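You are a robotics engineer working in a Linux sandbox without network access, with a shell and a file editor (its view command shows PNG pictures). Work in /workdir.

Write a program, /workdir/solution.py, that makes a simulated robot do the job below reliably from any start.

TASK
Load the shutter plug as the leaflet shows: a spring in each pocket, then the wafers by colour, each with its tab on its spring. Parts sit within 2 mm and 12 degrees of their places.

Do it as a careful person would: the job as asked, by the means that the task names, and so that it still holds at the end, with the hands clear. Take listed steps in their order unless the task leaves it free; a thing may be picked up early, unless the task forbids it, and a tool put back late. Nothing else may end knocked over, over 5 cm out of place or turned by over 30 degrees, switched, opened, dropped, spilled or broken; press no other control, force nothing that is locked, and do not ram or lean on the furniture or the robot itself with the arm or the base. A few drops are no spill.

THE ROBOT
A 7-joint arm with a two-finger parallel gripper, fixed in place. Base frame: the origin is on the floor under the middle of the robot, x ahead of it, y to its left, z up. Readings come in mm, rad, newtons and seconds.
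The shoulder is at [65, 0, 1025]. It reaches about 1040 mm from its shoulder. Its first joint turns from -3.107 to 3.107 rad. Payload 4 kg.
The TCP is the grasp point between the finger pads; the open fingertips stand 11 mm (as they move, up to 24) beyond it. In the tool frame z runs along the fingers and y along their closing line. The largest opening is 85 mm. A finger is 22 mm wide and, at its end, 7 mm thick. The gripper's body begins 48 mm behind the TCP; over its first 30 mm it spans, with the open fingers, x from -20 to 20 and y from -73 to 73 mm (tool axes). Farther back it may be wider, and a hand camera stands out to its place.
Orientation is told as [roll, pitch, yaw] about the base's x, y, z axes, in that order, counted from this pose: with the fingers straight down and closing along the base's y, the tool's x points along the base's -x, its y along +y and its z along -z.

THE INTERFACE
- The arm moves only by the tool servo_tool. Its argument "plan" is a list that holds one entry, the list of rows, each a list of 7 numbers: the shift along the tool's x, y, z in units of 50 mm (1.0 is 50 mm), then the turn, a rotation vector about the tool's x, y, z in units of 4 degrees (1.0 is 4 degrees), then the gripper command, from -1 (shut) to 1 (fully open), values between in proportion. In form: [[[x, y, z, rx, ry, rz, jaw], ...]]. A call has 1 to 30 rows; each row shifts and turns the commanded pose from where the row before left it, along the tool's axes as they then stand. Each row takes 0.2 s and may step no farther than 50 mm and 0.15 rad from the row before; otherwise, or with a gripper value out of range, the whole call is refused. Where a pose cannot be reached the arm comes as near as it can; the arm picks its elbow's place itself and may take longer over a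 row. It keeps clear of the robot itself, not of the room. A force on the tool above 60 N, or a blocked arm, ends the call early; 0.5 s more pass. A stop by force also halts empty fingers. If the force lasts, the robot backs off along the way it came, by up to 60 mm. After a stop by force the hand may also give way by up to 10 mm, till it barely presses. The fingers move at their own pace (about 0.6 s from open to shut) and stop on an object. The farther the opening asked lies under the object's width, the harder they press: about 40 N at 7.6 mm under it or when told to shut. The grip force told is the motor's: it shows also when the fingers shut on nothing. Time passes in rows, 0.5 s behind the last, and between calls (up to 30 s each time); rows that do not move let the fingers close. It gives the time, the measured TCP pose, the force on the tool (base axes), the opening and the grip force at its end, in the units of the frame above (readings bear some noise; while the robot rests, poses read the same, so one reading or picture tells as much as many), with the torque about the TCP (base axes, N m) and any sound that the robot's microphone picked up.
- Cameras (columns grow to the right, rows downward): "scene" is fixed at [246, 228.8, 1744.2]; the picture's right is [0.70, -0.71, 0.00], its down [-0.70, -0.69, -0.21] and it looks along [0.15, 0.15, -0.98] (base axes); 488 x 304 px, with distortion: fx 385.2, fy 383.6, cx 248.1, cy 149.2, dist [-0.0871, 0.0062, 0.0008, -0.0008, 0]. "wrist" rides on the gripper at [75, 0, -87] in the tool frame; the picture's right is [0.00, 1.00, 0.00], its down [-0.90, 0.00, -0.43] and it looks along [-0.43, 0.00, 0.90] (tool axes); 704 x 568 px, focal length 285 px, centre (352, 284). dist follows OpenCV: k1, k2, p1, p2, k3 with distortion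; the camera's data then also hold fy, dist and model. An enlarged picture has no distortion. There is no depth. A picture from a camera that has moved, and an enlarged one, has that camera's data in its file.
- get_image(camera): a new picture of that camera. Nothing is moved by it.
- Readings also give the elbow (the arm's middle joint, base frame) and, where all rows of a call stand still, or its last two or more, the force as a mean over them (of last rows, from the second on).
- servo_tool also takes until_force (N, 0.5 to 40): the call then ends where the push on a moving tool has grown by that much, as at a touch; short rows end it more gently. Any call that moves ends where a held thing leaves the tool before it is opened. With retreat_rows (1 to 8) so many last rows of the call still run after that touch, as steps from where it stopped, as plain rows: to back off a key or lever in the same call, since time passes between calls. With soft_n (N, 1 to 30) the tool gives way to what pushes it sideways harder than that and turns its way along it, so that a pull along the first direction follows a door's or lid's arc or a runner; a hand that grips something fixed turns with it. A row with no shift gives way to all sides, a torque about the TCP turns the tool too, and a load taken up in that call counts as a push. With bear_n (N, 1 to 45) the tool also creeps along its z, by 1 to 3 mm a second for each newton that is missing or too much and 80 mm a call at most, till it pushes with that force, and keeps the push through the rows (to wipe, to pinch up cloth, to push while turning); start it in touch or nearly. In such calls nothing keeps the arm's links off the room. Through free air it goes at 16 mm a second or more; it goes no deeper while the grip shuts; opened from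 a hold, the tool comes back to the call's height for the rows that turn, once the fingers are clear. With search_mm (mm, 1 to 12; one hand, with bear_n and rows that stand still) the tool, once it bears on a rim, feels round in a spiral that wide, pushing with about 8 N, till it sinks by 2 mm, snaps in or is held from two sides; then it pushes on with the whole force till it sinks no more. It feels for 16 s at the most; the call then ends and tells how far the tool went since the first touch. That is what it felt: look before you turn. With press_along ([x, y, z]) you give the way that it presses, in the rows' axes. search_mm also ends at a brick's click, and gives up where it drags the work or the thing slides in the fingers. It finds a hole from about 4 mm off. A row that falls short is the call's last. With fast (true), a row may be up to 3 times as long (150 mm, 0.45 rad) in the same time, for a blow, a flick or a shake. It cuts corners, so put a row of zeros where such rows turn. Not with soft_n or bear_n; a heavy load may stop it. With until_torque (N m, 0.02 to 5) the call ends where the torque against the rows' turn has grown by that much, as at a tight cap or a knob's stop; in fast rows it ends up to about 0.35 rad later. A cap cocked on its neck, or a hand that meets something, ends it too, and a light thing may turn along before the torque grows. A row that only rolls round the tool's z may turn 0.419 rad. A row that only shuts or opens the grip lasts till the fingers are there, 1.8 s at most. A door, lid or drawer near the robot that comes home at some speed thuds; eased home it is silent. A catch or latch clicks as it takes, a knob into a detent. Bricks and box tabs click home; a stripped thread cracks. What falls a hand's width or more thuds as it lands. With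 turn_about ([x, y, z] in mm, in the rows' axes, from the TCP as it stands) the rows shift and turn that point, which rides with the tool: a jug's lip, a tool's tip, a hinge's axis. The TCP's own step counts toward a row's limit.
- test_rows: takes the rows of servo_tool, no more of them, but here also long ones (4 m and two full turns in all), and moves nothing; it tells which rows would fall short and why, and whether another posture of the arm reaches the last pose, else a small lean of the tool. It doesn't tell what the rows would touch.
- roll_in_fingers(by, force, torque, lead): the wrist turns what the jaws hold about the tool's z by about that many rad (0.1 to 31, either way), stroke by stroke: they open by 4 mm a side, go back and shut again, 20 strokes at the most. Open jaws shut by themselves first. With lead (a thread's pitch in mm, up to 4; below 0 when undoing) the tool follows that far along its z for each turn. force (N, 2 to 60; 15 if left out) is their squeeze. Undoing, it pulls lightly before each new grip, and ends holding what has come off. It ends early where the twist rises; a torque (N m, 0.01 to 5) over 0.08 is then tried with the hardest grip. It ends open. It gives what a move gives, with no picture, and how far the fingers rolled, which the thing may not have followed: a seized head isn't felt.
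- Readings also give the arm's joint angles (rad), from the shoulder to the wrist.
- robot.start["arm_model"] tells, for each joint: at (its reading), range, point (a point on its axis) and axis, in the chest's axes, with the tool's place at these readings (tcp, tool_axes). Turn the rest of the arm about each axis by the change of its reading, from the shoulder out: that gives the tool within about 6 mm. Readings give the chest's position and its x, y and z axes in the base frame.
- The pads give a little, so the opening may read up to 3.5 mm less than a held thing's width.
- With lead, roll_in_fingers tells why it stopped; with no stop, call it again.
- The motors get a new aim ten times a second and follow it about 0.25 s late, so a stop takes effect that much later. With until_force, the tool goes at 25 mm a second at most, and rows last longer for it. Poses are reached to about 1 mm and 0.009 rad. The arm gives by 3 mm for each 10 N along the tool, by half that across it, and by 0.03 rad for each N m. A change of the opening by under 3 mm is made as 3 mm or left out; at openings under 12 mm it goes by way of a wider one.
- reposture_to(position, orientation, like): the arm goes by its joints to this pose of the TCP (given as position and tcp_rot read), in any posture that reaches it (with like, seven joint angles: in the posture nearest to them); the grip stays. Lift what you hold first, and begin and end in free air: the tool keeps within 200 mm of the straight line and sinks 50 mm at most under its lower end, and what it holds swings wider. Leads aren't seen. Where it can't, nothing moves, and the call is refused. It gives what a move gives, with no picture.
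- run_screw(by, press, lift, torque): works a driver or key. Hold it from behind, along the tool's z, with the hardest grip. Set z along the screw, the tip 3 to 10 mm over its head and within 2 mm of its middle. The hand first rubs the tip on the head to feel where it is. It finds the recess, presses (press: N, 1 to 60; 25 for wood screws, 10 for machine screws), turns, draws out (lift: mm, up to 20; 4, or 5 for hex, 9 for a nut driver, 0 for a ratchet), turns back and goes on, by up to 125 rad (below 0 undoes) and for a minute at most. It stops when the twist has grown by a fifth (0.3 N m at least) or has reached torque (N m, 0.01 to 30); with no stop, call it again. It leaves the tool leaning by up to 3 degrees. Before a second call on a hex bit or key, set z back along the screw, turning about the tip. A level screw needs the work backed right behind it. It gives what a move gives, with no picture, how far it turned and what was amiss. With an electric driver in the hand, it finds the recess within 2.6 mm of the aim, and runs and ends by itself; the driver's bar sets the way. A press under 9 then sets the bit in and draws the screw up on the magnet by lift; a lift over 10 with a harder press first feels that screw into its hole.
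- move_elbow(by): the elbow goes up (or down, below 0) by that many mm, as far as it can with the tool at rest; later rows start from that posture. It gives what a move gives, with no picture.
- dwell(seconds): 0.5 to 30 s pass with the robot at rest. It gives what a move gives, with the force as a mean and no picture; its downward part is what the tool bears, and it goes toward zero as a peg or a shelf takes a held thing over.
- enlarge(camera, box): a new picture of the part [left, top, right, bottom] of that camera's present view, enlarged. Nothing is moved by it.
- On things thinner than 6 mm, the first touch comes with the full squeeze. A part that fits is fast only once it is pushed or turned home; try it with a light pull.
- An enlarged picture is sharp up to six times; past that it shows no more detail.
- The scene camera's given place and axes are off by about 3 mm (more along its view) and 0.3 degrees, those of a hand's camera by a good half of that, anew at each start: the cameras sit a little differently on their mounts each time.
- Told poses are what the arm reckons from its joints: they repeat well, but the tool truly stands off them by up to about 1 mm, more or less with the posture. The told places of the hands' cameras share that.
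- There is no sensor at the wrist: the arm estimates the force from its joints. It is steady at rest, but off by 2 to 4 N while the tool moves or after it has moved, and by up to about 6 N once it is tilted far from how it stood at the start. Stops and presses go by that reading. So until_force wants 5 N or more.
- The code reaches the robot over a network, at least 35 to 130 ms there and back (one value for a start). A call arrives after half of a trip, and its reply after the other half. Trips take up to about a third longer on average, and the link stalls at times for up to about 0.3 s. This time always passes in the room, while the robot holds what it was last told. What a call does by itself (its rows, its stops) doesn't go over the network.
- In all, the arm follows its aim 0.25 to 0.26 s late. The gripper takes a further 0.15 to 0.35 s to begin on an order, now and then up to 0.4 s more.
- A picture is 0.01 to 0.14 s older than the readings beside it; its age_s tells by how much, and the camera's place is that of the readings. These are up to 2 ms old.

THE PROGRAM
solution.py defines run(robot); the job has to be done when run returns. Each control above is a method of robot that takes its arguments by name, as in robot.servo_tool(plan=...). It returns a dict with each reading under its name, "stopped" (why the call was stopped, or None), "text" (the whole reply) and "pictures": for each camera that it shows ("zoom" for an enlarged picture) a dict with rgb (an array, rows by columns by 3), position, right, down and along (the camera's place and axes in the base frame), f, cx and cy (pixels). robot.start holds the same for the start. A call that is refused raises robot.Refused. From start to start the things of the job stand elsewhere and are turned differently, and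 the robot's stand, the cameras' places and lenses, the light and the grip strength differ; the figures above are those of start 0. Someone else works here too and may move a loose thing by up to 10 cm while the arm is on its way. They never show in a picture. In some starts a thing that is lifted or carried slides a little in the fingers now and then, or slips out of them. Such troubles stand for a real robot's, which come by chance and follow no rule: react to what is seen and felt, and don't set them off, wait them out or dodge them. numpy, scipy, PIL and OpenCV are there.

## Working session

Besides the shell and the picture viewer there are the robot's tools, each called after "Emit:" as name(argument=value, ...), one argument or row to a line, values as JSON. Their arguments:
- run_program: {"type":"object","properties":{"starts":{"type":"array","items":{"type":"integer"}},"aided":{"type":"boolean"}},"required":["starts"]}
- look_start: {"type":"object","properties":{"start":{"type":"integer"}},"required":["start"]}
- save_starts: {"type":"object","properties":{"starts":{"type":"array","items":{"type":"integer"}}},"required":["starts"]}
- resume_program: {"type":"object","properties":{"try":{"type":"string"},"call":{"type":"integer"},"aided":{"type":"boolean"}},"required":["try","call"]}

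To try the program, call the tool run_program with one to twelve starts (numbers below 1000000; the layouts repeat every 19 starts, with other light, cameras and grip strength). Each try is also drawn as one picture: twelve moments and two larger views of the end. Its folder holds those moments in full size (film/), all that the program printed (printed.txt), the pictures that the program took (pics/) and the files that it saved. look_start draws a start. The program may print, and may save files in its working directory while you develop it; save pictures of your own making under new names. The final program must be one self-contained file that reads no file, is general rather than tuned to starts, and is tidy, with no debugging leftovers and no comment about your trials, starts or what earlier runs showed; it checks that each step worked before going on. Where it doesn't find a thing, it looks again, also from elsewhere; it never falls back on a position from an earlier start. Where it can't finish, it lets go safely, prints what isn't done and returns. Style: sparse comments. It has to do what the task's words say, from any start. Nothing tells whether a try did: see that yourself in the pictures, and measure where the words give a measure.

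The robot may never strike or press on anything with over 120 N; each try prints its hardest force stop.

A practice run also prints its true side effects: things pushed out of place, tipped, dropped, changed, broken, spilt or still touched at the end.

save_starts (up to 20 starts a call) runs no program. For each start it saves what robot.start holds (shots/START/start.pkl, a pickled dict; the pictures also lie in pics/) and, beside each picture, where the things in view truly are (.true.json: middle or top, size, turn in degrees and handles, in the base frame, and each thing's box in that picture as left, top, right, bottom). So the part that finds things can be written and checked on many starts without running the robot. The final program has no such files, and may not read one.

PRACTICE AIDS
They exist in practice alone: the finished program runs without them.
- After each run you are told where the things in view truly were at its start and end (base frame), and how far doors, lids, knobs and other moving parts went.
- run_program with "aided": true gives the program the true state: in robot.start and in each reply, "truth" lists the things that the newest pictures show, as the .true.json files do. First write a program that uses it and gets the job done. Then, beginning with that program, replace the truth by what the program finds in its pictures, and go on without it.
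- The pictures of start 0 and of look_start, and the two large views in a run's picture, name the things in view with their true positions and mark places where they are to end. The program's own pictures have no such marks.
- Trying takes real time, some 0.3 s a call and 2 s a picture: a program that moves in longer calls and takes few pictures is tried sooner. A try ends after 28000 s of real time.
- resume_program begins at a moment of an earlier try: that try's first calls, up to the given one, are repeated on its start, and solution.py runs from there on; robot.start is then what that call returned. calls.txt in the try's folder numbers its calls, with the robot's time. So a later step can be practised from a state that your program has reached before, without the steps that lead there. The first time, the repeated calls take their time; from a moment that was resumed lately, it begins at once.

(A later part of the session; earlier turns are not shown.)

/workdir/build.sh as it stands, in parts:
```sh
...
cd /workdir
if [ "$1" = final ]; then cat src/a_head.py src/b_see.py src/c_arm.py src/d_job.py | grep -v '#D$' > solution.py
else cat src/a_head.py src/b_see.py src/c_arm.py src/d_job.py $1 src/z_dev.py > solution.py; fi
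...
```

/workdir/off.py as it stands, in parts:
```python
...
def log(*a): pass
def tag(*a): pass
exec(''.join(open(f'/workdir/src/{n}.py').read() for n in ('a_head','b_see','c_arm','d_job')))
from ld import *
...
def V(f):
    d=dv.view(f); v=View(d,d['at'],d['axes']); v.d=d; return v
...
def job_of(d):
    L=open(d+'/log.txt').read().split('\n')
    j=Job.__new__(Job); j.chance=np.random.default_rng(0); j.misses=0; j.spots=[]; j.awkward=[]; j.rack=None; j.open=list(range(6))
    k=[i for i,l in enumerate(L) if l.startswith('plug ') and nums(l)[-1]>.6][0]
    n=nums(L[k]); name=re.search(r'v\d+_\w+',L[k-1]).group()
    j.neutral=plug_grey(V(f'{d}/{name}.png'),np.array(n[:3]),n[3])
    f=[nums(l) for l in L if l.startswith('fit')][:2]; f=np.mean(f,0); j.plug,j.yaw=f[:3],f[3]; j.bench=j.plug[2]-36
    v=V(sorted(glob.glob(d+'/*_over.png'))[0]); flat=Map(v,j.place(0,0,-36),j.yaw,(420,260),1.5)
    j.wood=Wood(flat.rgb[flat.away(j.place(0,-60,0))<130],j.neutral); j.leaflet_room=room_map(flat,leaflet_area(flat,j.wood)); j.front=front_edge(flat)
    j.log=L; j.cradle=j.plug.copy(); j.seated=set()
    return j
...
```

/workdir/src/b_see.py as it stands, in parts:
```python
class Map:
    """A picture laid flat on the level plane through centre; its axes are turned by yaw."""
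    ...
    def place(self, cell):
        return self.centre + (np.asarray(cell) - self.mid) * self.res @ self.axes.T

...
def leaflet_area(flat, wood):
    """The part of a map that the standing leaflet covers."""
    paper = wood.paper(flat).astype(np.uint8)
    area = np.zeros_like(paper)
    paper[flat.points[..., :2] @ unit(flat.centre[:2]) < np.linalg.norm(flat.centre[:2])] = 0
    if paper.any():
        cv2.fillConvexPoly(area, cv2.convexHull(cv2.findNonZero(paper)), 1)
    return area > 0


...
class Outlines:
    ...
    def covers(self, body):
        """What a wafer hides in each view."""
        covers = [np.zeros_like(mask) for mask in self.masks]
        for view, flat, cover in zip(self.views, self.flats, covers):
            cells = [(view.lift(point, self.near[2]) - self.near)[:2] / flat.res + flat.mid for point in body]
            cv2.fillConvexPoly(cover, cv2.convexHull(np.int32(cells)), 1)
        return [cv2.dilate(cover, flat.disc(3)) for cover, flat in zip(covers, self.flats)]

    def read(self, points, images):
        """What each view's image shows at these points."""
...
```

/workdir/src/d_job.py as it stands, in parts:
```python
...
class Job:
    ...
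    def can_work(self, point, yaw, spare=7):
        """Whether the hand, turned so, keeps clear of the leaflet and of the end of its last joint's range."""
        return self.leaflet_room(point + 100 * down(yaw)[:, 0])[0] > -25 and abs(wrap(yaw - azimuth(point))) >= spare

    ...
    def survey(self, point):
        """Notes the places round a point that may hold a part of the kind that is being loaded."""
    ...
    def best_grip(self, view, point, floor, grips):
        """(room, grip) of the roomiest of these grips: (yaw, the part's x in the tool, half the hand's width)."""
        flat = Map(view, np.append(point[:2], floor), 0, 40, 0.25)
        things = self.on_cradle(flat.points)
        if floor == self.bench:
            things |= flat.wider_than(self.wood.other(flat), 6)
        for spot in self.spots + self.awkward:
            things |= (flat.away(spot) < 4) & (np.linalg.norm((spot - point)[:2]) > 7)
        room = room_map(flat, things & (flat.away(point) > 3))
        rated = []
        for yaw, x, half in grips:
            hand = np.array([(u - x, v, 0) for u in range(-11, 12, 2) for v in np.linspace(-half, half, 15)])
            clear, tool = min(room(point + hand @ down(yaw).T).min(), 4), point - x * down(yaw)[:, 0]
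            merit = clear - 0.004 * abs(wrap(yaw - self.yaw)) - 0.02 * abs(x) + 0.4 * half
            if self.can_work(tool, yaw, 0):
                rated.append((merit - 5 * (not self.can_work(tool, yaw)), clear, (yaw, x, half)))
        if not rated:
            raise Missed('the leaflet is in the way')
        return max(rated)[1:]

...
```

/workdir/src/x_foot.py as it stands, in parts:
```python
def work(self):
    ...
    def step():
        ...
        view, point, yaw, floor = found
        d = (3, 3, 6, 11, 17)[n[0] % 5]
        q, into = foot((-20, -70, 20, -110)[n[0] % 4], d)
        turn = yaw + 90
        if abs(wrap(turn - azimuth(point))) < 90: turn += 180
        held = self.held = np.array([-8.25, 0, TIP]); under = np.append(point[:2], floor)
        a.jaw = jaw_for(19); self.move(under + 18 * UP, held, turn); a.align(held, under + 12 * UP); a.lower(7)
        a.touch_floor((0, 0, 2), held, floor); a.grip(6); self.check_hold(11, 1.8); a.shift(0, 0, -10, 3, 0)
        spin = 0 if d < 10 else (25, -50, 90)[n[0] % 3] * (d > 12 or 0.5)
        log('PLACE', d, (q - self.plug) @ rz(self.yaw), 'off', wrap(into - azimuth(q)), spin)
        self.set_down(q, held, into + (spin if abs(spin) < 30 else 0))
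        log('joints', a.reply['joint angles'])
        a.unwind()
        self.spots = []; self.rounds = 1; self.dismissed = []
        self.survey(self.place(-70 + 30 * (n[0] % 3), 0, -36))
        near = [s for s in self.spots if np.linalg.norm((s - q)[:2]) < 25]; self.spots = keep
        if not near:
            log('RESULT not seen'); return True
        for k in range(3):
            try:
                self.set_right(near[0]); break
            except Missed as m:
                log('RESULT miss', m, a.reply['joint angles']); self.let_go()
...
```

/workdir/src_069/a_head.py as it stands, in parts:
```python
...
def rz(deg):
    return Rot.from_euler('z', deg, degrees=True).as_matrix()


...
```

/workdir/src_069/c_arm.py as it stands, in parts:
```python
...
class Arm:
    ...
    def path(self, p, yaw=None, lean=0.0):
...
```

View /tmp/m.png

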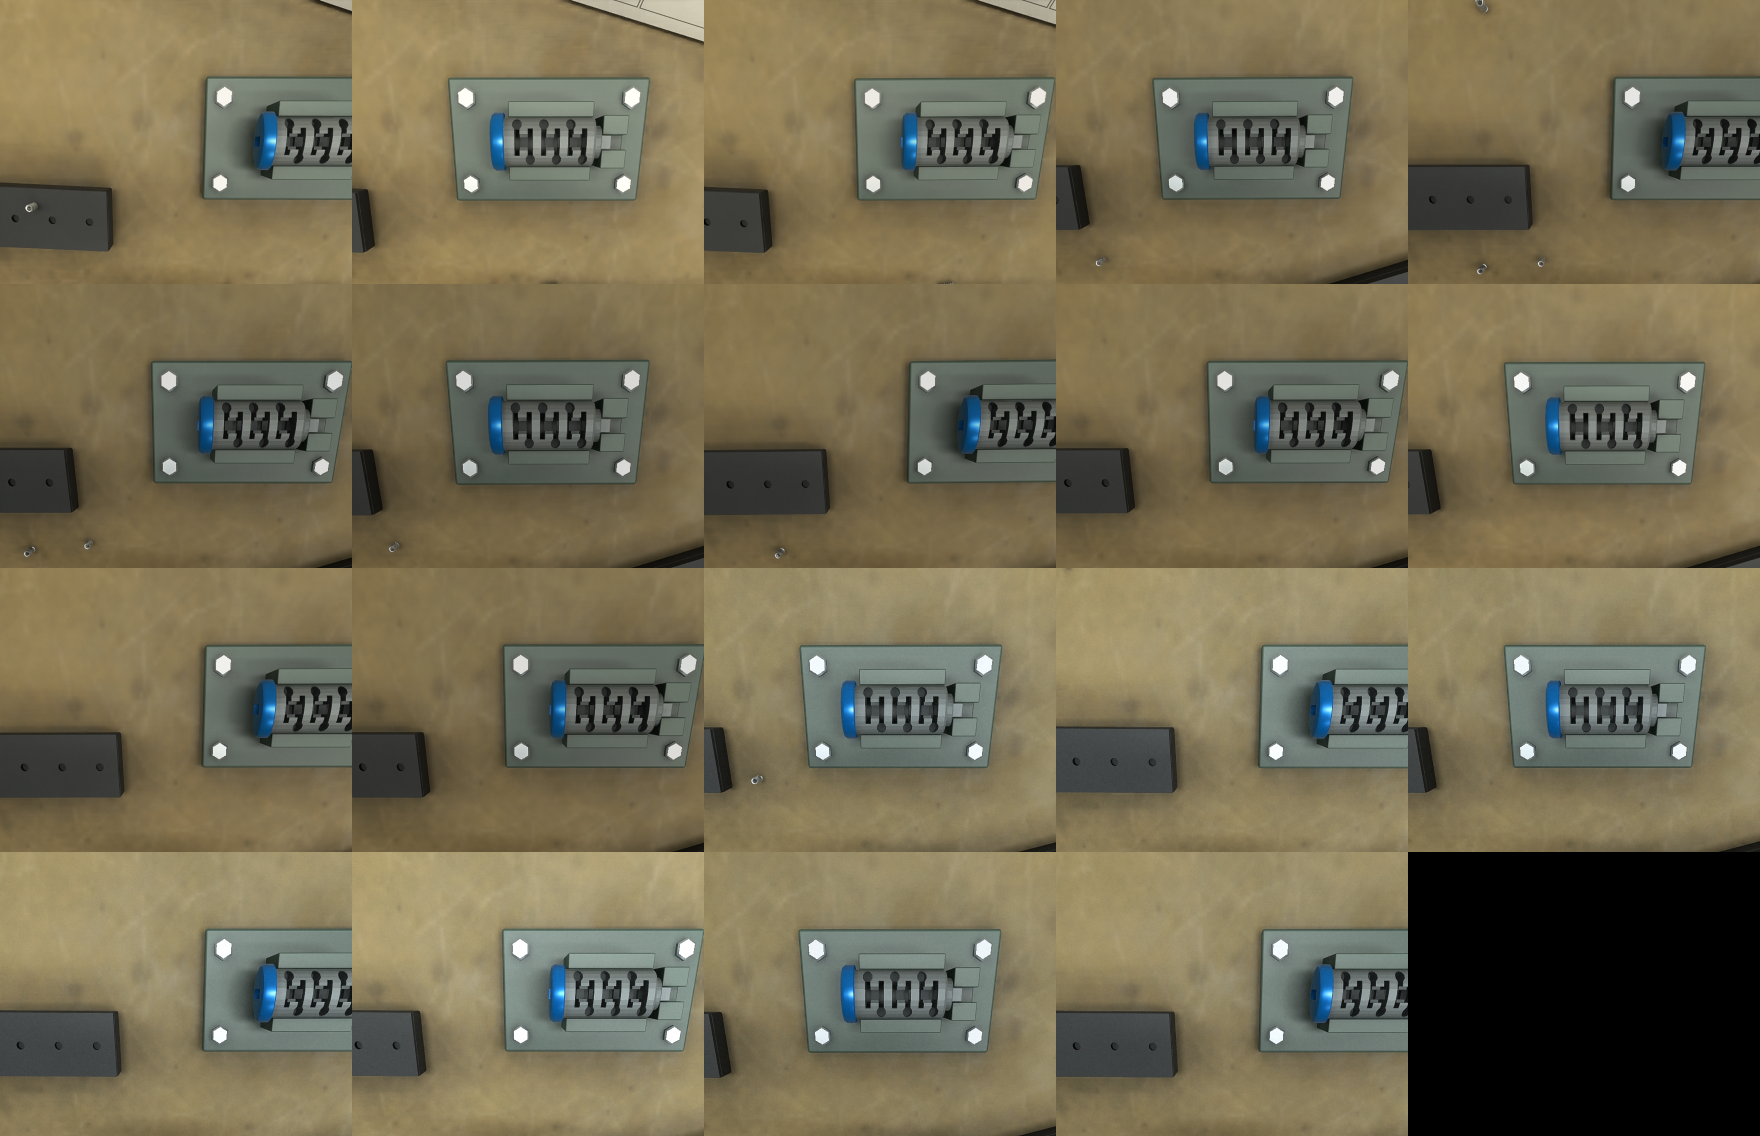

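```bash
cd /workdir && python3 - <<'EOF'
p='src/b_see.py'; s=open(p).read()
def rep(a,b):
    global s
    assert s.count(a)==1,(a,s.count(a)); s=s.replace(a,b)
rep('''"""The part of a map that the standing leaflet covers."""''','''"""The part of a map that the standing leaflet covers, and all behind it."""''')
rep('''        cv2.fillConvexPoly(area, cv2.convexHull(cv2.findNonZero(paper)), 1)
''','''        cells = cv2.findNonZero(paper)
        cv2.fillConvexPoly(area, cv2.convexHull(np.vstack([cells, cells + np.int32([0, len(area)])])), 1)
''')
open(p,'w').write(s)
p='src/d_job.py'; s=open(p).read()
rep("rated.append((merit - 5 * (not self.can_work(tool, yaw)), clear,","rated.append((merit + self.can_work(tool, yaw), clear,")
open(p,'w').write(s)
p='src/x_foot.py'; s=open(p).read()
rep("self.survey(self.place(-70 + 30 * (n[0] % 3), 0, -36))","self.survey(q + rz(self.yaw) @ [60 * (n[0] % 3 - 1), (-50, 30)[n[0] % 2], 0])")
rep("spin = 0 if d < 10 else (25, -50, 90)[n[0] % 3] * (d > 12 or 0.5)","spin = 0 if d < 10 else (25, -25, 0)[n[0] % 3]")
open(p,'w').write(s)
EOF
cat > /tmp/la.py <<'EOF'
import sys; sys.path.insert(0,'/workdir')
from off import *
ims=[];seen=set()
for d in sorted(glob.glob('/workdir/runs/0[4-7]*_start*')):
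    n=int(d.split('start')[1])%19
    if n in seen or not os.path.exists(d+'/log.txt'): continue
    try: j=job_of(d)
    except Exception: continue
    seen.add(n)
    v=V(sorted(glob.glob(d+'/*_over.png'))[0]); flat=Map(v,j.place(0,0,-36),j.yaw,(420,260),1.5)
    im=(flat.rgb*flat.seen[...,None]); a=leaflet_area(flat,j.wood); im[a]=im[a]*0.6+[100,0,0]
    im=cv2.resize(im[::-1].astype(np.uint8),(360,222)); cv2.putText(im,str(n),(3,210),0,0.6,(0,255,0),2); ims.append(im)
ims+=[ims[0]*0]*(-len(ims)%5)
cv2.imwrite('/tmp/m.png',np.vstack([np.hstack(ims[k:k+5]) for k in range(0,len(ims),5)])[...,::-1])
EOF
python3 /tmp/la.py; ./build.sh src/x_foot.py
```

```text
1891 solution.py
```

View /tmp/m.png

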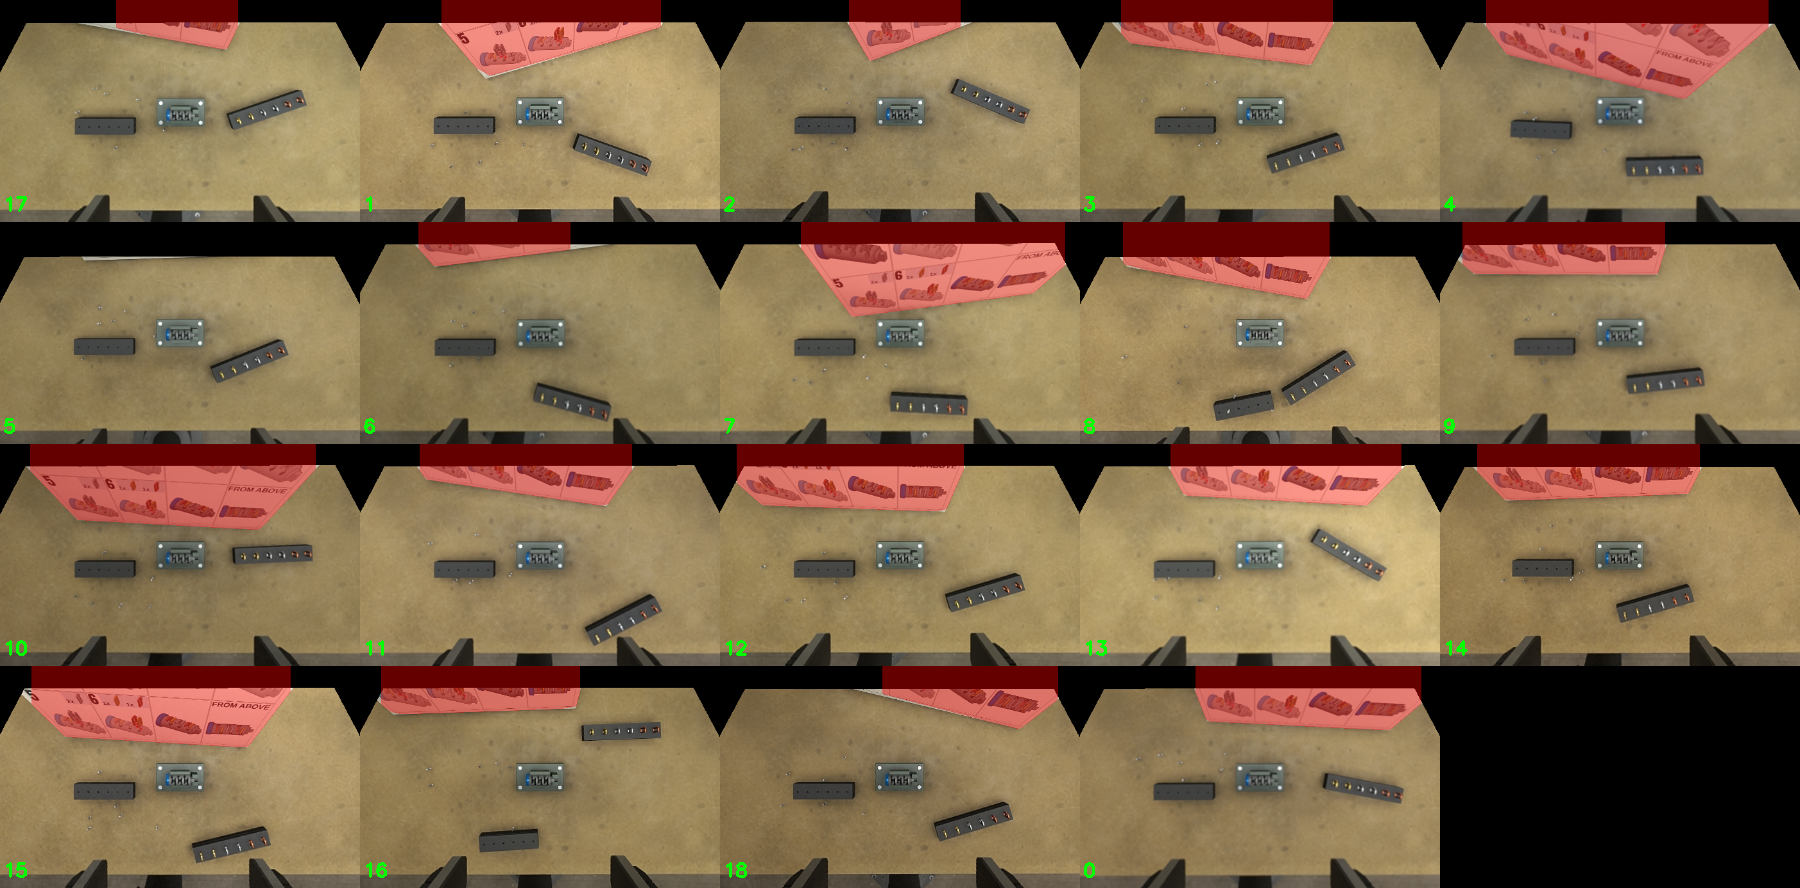

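```bash
cd /workdir && python3 - <<'EOF'
p='src/b_see.py'; s=open(p).read()
def rep(a,b):
    global s
    assert s.count(a)==1,(a,s.count(a)); s=s.replace(a,b)
rep('''"""The part of a map that the standing leaflet covers, and all behind it."""''','''"""The part of a map that the standing leaflet covers, or may cover beyond the picture's far edge."""''')
rep('''        cells = cv2.findNonZero(paper)
        cv2.fillConvexPoly(area, cv2.convexHull(np.vstack([cells, cells + np.int32([0, len(area)])])), 1)
''','''        cv2.fillConvexPoly(area, cv2.convexHull(cv2.findNonZero(paper)), 1)
    area[np.flatnonzero(flat.seen.any(1))[-1] - 6:] = 1
''')
open(p,'w').write(s)
EOF
python3 /tmp/la.py; ./build.sh src/x_foot.py
```

```text
1891 solution.py
```

View /tmp/m.png

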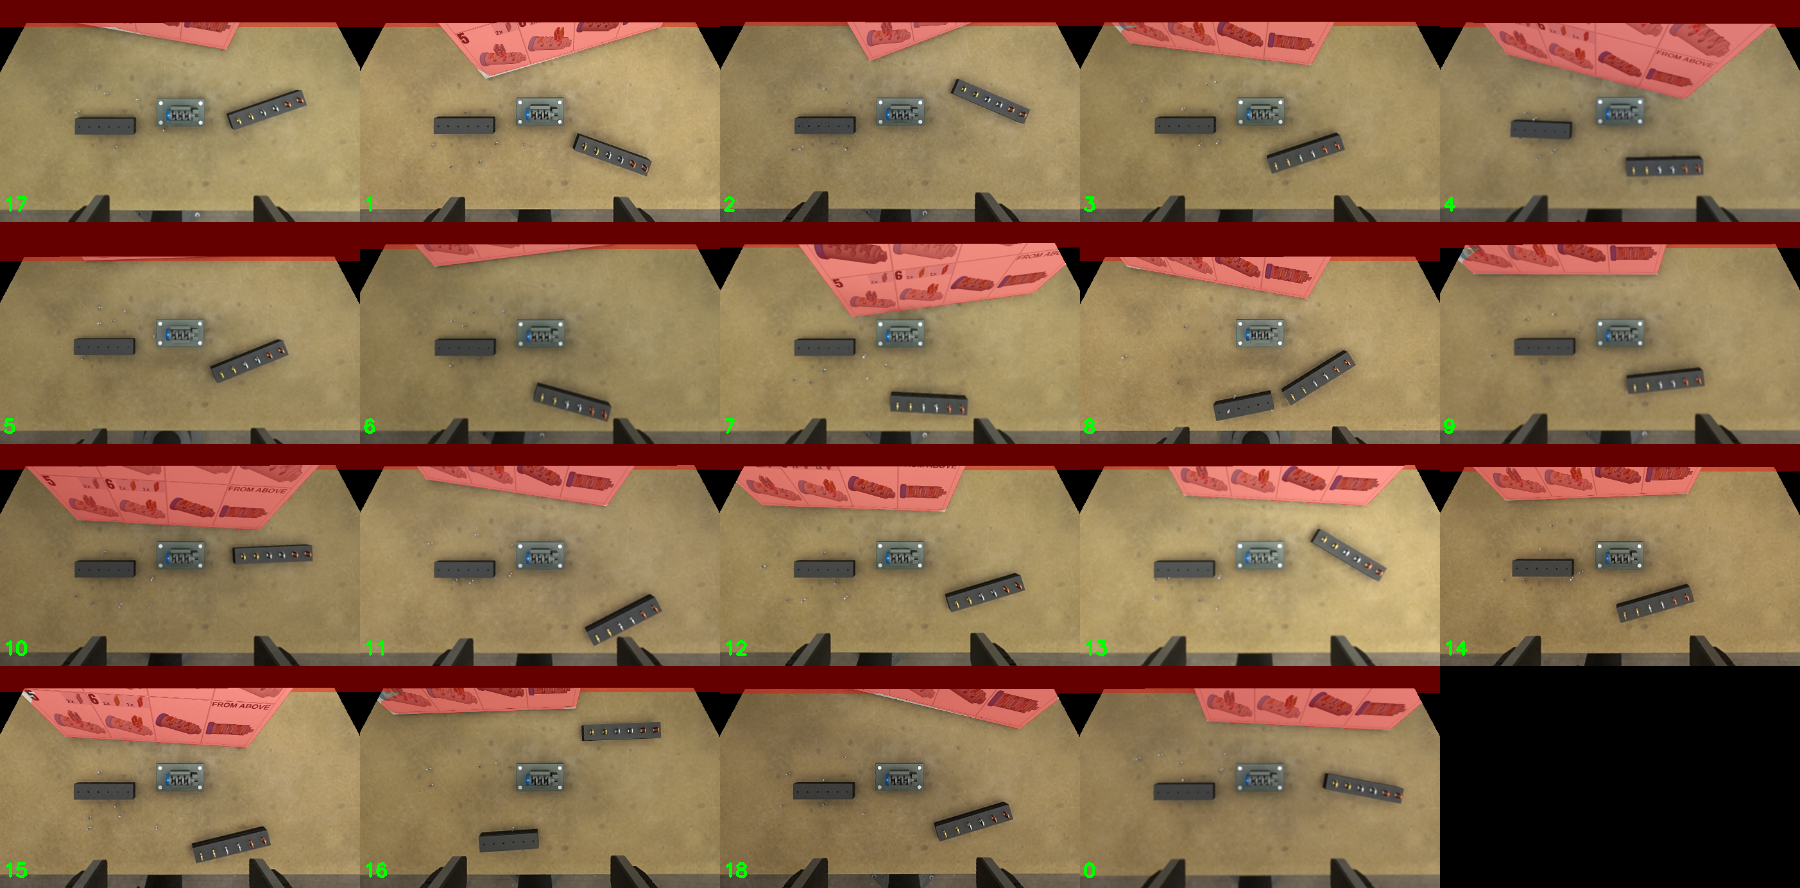

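Emit:
run_program(
  starts=[137,307,318,121,124,129,125,133],
)

```text
start 137: the program ran to its end; ended at 1674 s after 949 calls; force stops 0; side effects: none; picture: runs/077_start137/film.png
truly, at the start (base frame, mm): wafer spring middle [254.0, 471.0, 746.0], turned 26.0 degrees; copper wafer middle [494.0, 148.0, 763.0], turned -44.0 degrees; wafer spring middle [305.0, 504.0, 746.0], turned -91.0 degrees; steel wafer middle [453.0, 187.0, 763.0], turned -44.0 degrees; wafer spring middle [250.0, 409.0, 746.0], turned 146.0 degrees; steel wafer middle [433.0, 206.0, 763.0], turned -44.0 degrees; wafer spring middle [286.0, 396.0, 746.0], turned 99.0 degrees; copper wafer middle [474.0, 167.0, 763.0], turned -44.0 degrees; wafer holder middle [442.0, 195.0, 749.0], turned -44.0 degrees; shutter plug middle [460.0, 354.0, 776.0], turned -45.0 degrees; leaflet middle [559.0, 499.0, 873.0], turned -59.0 degrees; spring holder middle [305.0, 450.0, 750.0], turned -47.0 degrees
truly, at the end (base frame, mm): wafer spring middle [511.0, 246.0, 742.0], turned 77.0 degrees; copper wafer middle [494.0, 148.0, 763.0], turned -44.0 degrees; wafer spring middle [507.0, 232.0, 742.0], turned 138.0 degrees; brass wafer middle [413.0, 225.0, 763.0], turned -44.0 degrees; steel wafer middle [453.0, 187.0, 763.0], turned -44.0 degrees; steel wafer middle [433.0, 206.0, 763.0], turned -44.0 degrees; copper wafer middle [474.0, 167.0, 763.0], turned -44.0 degrees; brass wafer middle [393.0, 245.0, 763.0], turned -44.0 degrees; spring holder middle [305.0, 450.0, 750.0], turned -47.0 degrees; shutter plug middle [460.0, 354.0, 776.0], turned -45.0 degrees; wafer holder middle [442.0, 195.0, 749.0], turned -44.0 degrees

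start 307: the program ran to its end; ended at 1631 s after 960 calls; force stops 0; side effects: none; picture: runs/077_start307/film.png
truly, at the start (base frame, mm): copper wafer middle [599.0, 186.0, 763.0], turned -27.0 degrees; brass wafer middle [499.0, 237.0, 763.0], turned -27.0 degrees; steel wafer middle [549.0, 212.0, 763.0], turned -27.0 degrees; steel wafer middle [524.0, 224.0, 763.0], turned -27.0 degrees; copper wafer middle [574.0, 199.0, 763.0], turned -27.0 degrees; brass wafer middle [474.0, 249.0, 763.0], turned -27.0 degrees; shutter plug middle [530.0, 354.0, 776.0], turned -45.0 degrees; spring holder middle [389.0, 453.0, 750.0], turned -45.0 degrees; wafer holder middle [536.0, 217.0, 749.0], turned -27.0 degrees; leaflet middle [634.0, 573.0, 873.0], turned -52.0 degrees
truly, at the end (base frame, mm): copper wafer middle [599.0, 186.0, 763.0], turned -27.0 degrees; wafer spring middle [433.0, 312.0, 742.0], turned 67.0 degrees; brass wafer middle [499.0, 237.0, 763.0], turned -27.0 degrees; steel wafer middle [549.0, 212.0, 763.0], turned -27.0 degrees; wafer spring middle [445.0, 274.0, 742.0], turned -2.0 degrees; steel wafer middle [524.0, 224.0, 763.0], turned -27.0 degrees; copper wafer middle [574.0, 199.0, 763.0], turned -27.0 degrees; brass wafer middle [474.0, 249.0, 763.0], turned -27.0 degrees; shutter plug middle [530.0, 354.0, 776.0], turned -45.0 degrees; wafer holder middle [536.0, 217.0, 749.0], turned -27.0 degrees; spring holder middle [389.0, 453.0, 750.0], turned -45.0 degrees

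start 318: the program ran to its end; ended at 1539 s after 827 calls; force stops 0; side effects: none; picture: runs/077_start318/film.png
truly, at the start (base frame, mm): copper wafer middle [502.0, 188.0, 763.0], turned -29.0 degrees; brass wafer middle [404.0, 243.0, 763.0], turned -29.0 degrees; steel wafer middle [453.0, 215.0, 763.0], turned -29.0 degrees; steel wafer middle [428.0, 229.0, 763.0], turned -29.0 degrees; copper wafer middle [477.0, 202.0, 763.0], turned -29.0 degrees; brass wafer middle [379.0, 256.0, 763.0], turned -29.0 degrees; shutter plug middle [460.0, 354.0, 776.0], turned -45.0 degrees; spring holder middle [319.0, 456.0, 750.0], turned -45.0 degrees; wafer holder middle [440.0, 221.0, 749.0], turned -29.0 degrees; leaflet middle [584.0, 556.0, 873.0], turned -43.0 degrees
truly, at the end (base frame, mm): copper wafer middle [502.0, 188.0, 763.0], turned -29.0 degrees; brass wafer middle [404.0, 243.0, 763.0], turned -29.0 degrees; steel wafer middle [453.0, 215.0, 763.0], turned -29.0 degrees; steel wafer middle [428.0, 229.0, 763.0], turned -29.0 degrees; wafer spring middle [473.0, 528.0, 742.0], turned -133.0 degrees; copper wafer middle [477.0, 202.0, 763.0], turned -29.0 degrees; wafer spring middle [536.0, 465.0, 742.0], turned 47.0 degrees; brass wafer middle [379.0, 256.0, 763.0], turned -29.0 degrees; shutter plug middle [460.0, 354.0, 776.0], turned -45.0 degrees; spring holder middle [319.0, 456.0, 750.0], turned -45.0 degrees; leaflet middle [586.0, 557.0, 873.0], turned -43.0 degrees; wafer holder middle [440.0, 221.0, 749.0], turned -29.0 degrees

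start 121: the program ran to its end; ended at 1559 s after 839 calls; force stops 0; side effects: none; picture: runs/077_start121/film.png
truly, at the start (base frame, mm): copper wafer middle [476.0, 252.0, 763.0], turned -48.0 degrees; brass wafer middle [401.0, 335.0, 763.0], turned -48.0 degrees; steel wafer middle [438.0, 293.0, 763.0], turned -48.0 degrees; steel wafer middle [420.0, 314.0, 763.0], turned -48.0 degrees; copper wafer middle [457.0, 272.0, 763.0], turned -48.0 degrees; wafer holder middle [428.0, 303.0, 749.0], turned -48.0 degrees; shutter plug middle [495.0, 460.0, 776.0], turned -45.0 degrees; spring holder middle [354.0, 559.0, 750.0], turned -45.0 degrees
truly, at the end (base frame, mm): copper wafer middle [476.0, 252.0, 763.0], turned -48.0 degrees; wafer spring middle [595.0, 263.0, 742.0], turned 136.0 degrees; brass wafer middle [401.0, 335.0, 763.0], turned -48.0 degrees; steel wafer middle [438.0, 293.0, 763.0], turned -48.0 degrees; steel wafer middle [420.0, 314.0, 763.0], turned -48.0 degrees; copper wafer middle [457.0, 272.0, 763.0], turned -48.0 degrees; brass wafer middle [382.0, 356.0, 763.0], turned -48.0 degrees; wafer holder middle [428.0, 303.0, 749.0], turned -48.0 degrees; shutter plug middle [495.0, 460.0, 776.0], turned -45.0 degrees; spring holder middle [354.0, 559.0, 750.0], turned -45.0 degrees

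start 124: the program ran to its end; ended at 1675 s after 977 calls; force stops 0; side effects: none; picture: runs/077_start124/film.png
truly, at the start (base frame, mm): copper wafer middle [697.0, 199.0, 763.0], turned -42.0 degrees; brass wafer middle [614.0, 275.0, 763.0], turned -42.0 degrees; steel wafer middle [655.0, 237.0, 763.0], turned -42.0 degrees; steel wafer middle [635.0, 256.0, 763.0], turned -42.0 degrees; copper wafer middle [676.0, 218.0, 763.0], turned -42.0 degrees; brass wafer middle [593.0, 293.0, 763.0], turned -42.0 degrees; spring holder middle [354.0, 488.0, 750.0], turned -45.0 degrees; shutter plug middle [495.0, 389.0, 776.0], turned -45.0 degrees
truly, at the end (base frame, mm): copper wafer middle [697.0, 199.0, 763.0], turned -42.0 degrees; wafer spring middle [328.0, 235.0, 742.0], turned -133.0 degrees; brass wafer middle [614.0, 275.0, 763.0], turned -42.0 degrees; steel wafer middle [655.0, 237.0, 763.0], turned -42.0 degrees; steel wafer middle [635.0, 256.0, 763.0], turned -42.0 degrees; copper wafer middle [676.0, 218.0, 763.0], turned -42.0 degrees; brass wafer middle [593.0, 293.0, 763.0], turned -42.0 degrees; shutter plug middle [495.0, 389.0, 776.0], turned -45.0 degrees; spring holder middle [354.0, 488.0, 750.0], turned -45.0 degrees; leaflet middle [598.0, 525.0, 873.0], turned -48.0 degrees; wafer holder middle [644.0, 245.0, 749.0], turned -42.0 degrees

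start 129: the program ran to its end; ended at 1555 s after 869 calls; force stops 0; side effects: none; picture: runs/077_start129/film.png
truly, at the start (base frame, mm): copper wafer middle [494.0, 129.0, 763.0], turned -31.0 degrees; brass wafer middle [398.0, 187.0, 763.0], turned -31.0 degrees; wafer spring middle [309.0, 411.0, 746.0], turned 70.0 degrees; steel wafer middle [422.0, 173.0, 763.0], turned -31.0 degrees; wafer spring middle [301.0, 387.0, 746.0], turned -99.0 degrees; copper wafer middle [470.0, 144.0, 763.0], turned -31.0 degrees; wafer spring middle [339.0, 308.0, 746.0], turned 165.0 degrees; brass wafer middle [374.0, 202.0, 763.0], turned -31.0 degrees; wafer holder middle [433.0, 164.0, 749.0], turned -31.0 degrees; shutter plug middle [460.0, 354.0, 776.0], turned -45.0 degrees
truly, at the end (base frame, mm): copper wafer middle [494.0, 129.0, 763.0], turned -31.0 degrees; brass wafer middle [398.0, 187.0, 763.0], turned -31.0 degrees; steel wafer middle [446.0, 158.0, 763.0], turned -31.0 degrees; wafer spring middle [512.0, 226.0, 742.0], turned -136.0 degrees; steel wafer middle [422.0, 173.0, 763.0], turned -31.0 degrees; copper wafer middle [470.0, 144.0, 763.0], turned -31.0 degrees; brass wafer middle [374.0, 202.0, 763.0], turned -31.0 degrees; spring holder middle [318.0, 453.0, 750.0], turned -45.0 degrees; shutter plug middle [460.0, 354.0, 776.0], turned -45.0 degrees; wafer holder middle [433.0, 164.0, 749.0], turned -31.0 degrees

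start 125: the program ran to its end; ended at 1643 s after 950 calls; force stops 0; side effects: none; picture: runs/077_start125/film.png
truly, at the start (base frame, mm): spring holder middle [283.0, 488.0, 750.0], turned -45.0 degrees; shutter plug middle [424.0, 389.0, 776.0], turned -45.0 degrees
truly, at the end (base frame, mm): copper wafer middle [522.0, 134.0, 763.0], turned -18.0 degrees; brass wafer middle [415.0, 168.0, 763.0], turned -18.0 degrees; steel wafer middle [468.0, 151.0, 763.0], turned -18.0 degrees; wafer spring middle [342.0, 409.0, 742.0], turned 77.0 degrees; steel wafer middle [442.0, 160.0, 763.0], turned -18.0 degrees; copper wafer middle [495.0, 143.0, 763.0], turned -18.0 degrees; wafer spring middle [387.0, 364.0, 742.0], turned 46.0 degrees; brass wafer middle [388.0, 177.0, 763.0], turned -18.0 degrees; shutter plug middle [424.0, 389.0, 776.0], turned -45.0 degrees; spring holder middle [283.0, 488.0, 750.0], turned -45.0 degrees; wafer holder middle [455.0, 154.0, 749.0], turned -18.0 degrees

start 133: the program ran to its end; ended at 1574 s after 877 calls; force stops 0; side effects: none; picture: runs/077_start133/film.png
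truly, at the start (base frame, mm): wafer holder middle [608.0, 243.0, 749.0], turned -56.0 degrees
truly, at the end (base frame, mm): copper wafer middle [648.0, 185.0, 763.0], turned -56.0 degrees; brass wafer middle [585.0, 278.0, 763.0], turned -56.0 degrees; steel wafer middle [617.0, 232.0, 763.0], turned -56.0 degrees; steel wafer middle [601.0, 255.0, 763.0], turned -56.0 degrees; copper wafer middle [632.0, 209.0, 763.0], turned -56.0 degrees; brass wafer middle [570.0, 302.0, 763.0], turned -56.0 degrees; shutter plug middle [460.0, 424.0, 776.0], turned -45.0 degrees; spring holder middle [318.0, 523.0, 750.0], turned -45.0 degrees; wafer holder middle [608.0, 243.0, 749.0], turned -56.0 degrees; leaflet middle [682.0, 512.0, 873.0], turned -49.0 degrees
```

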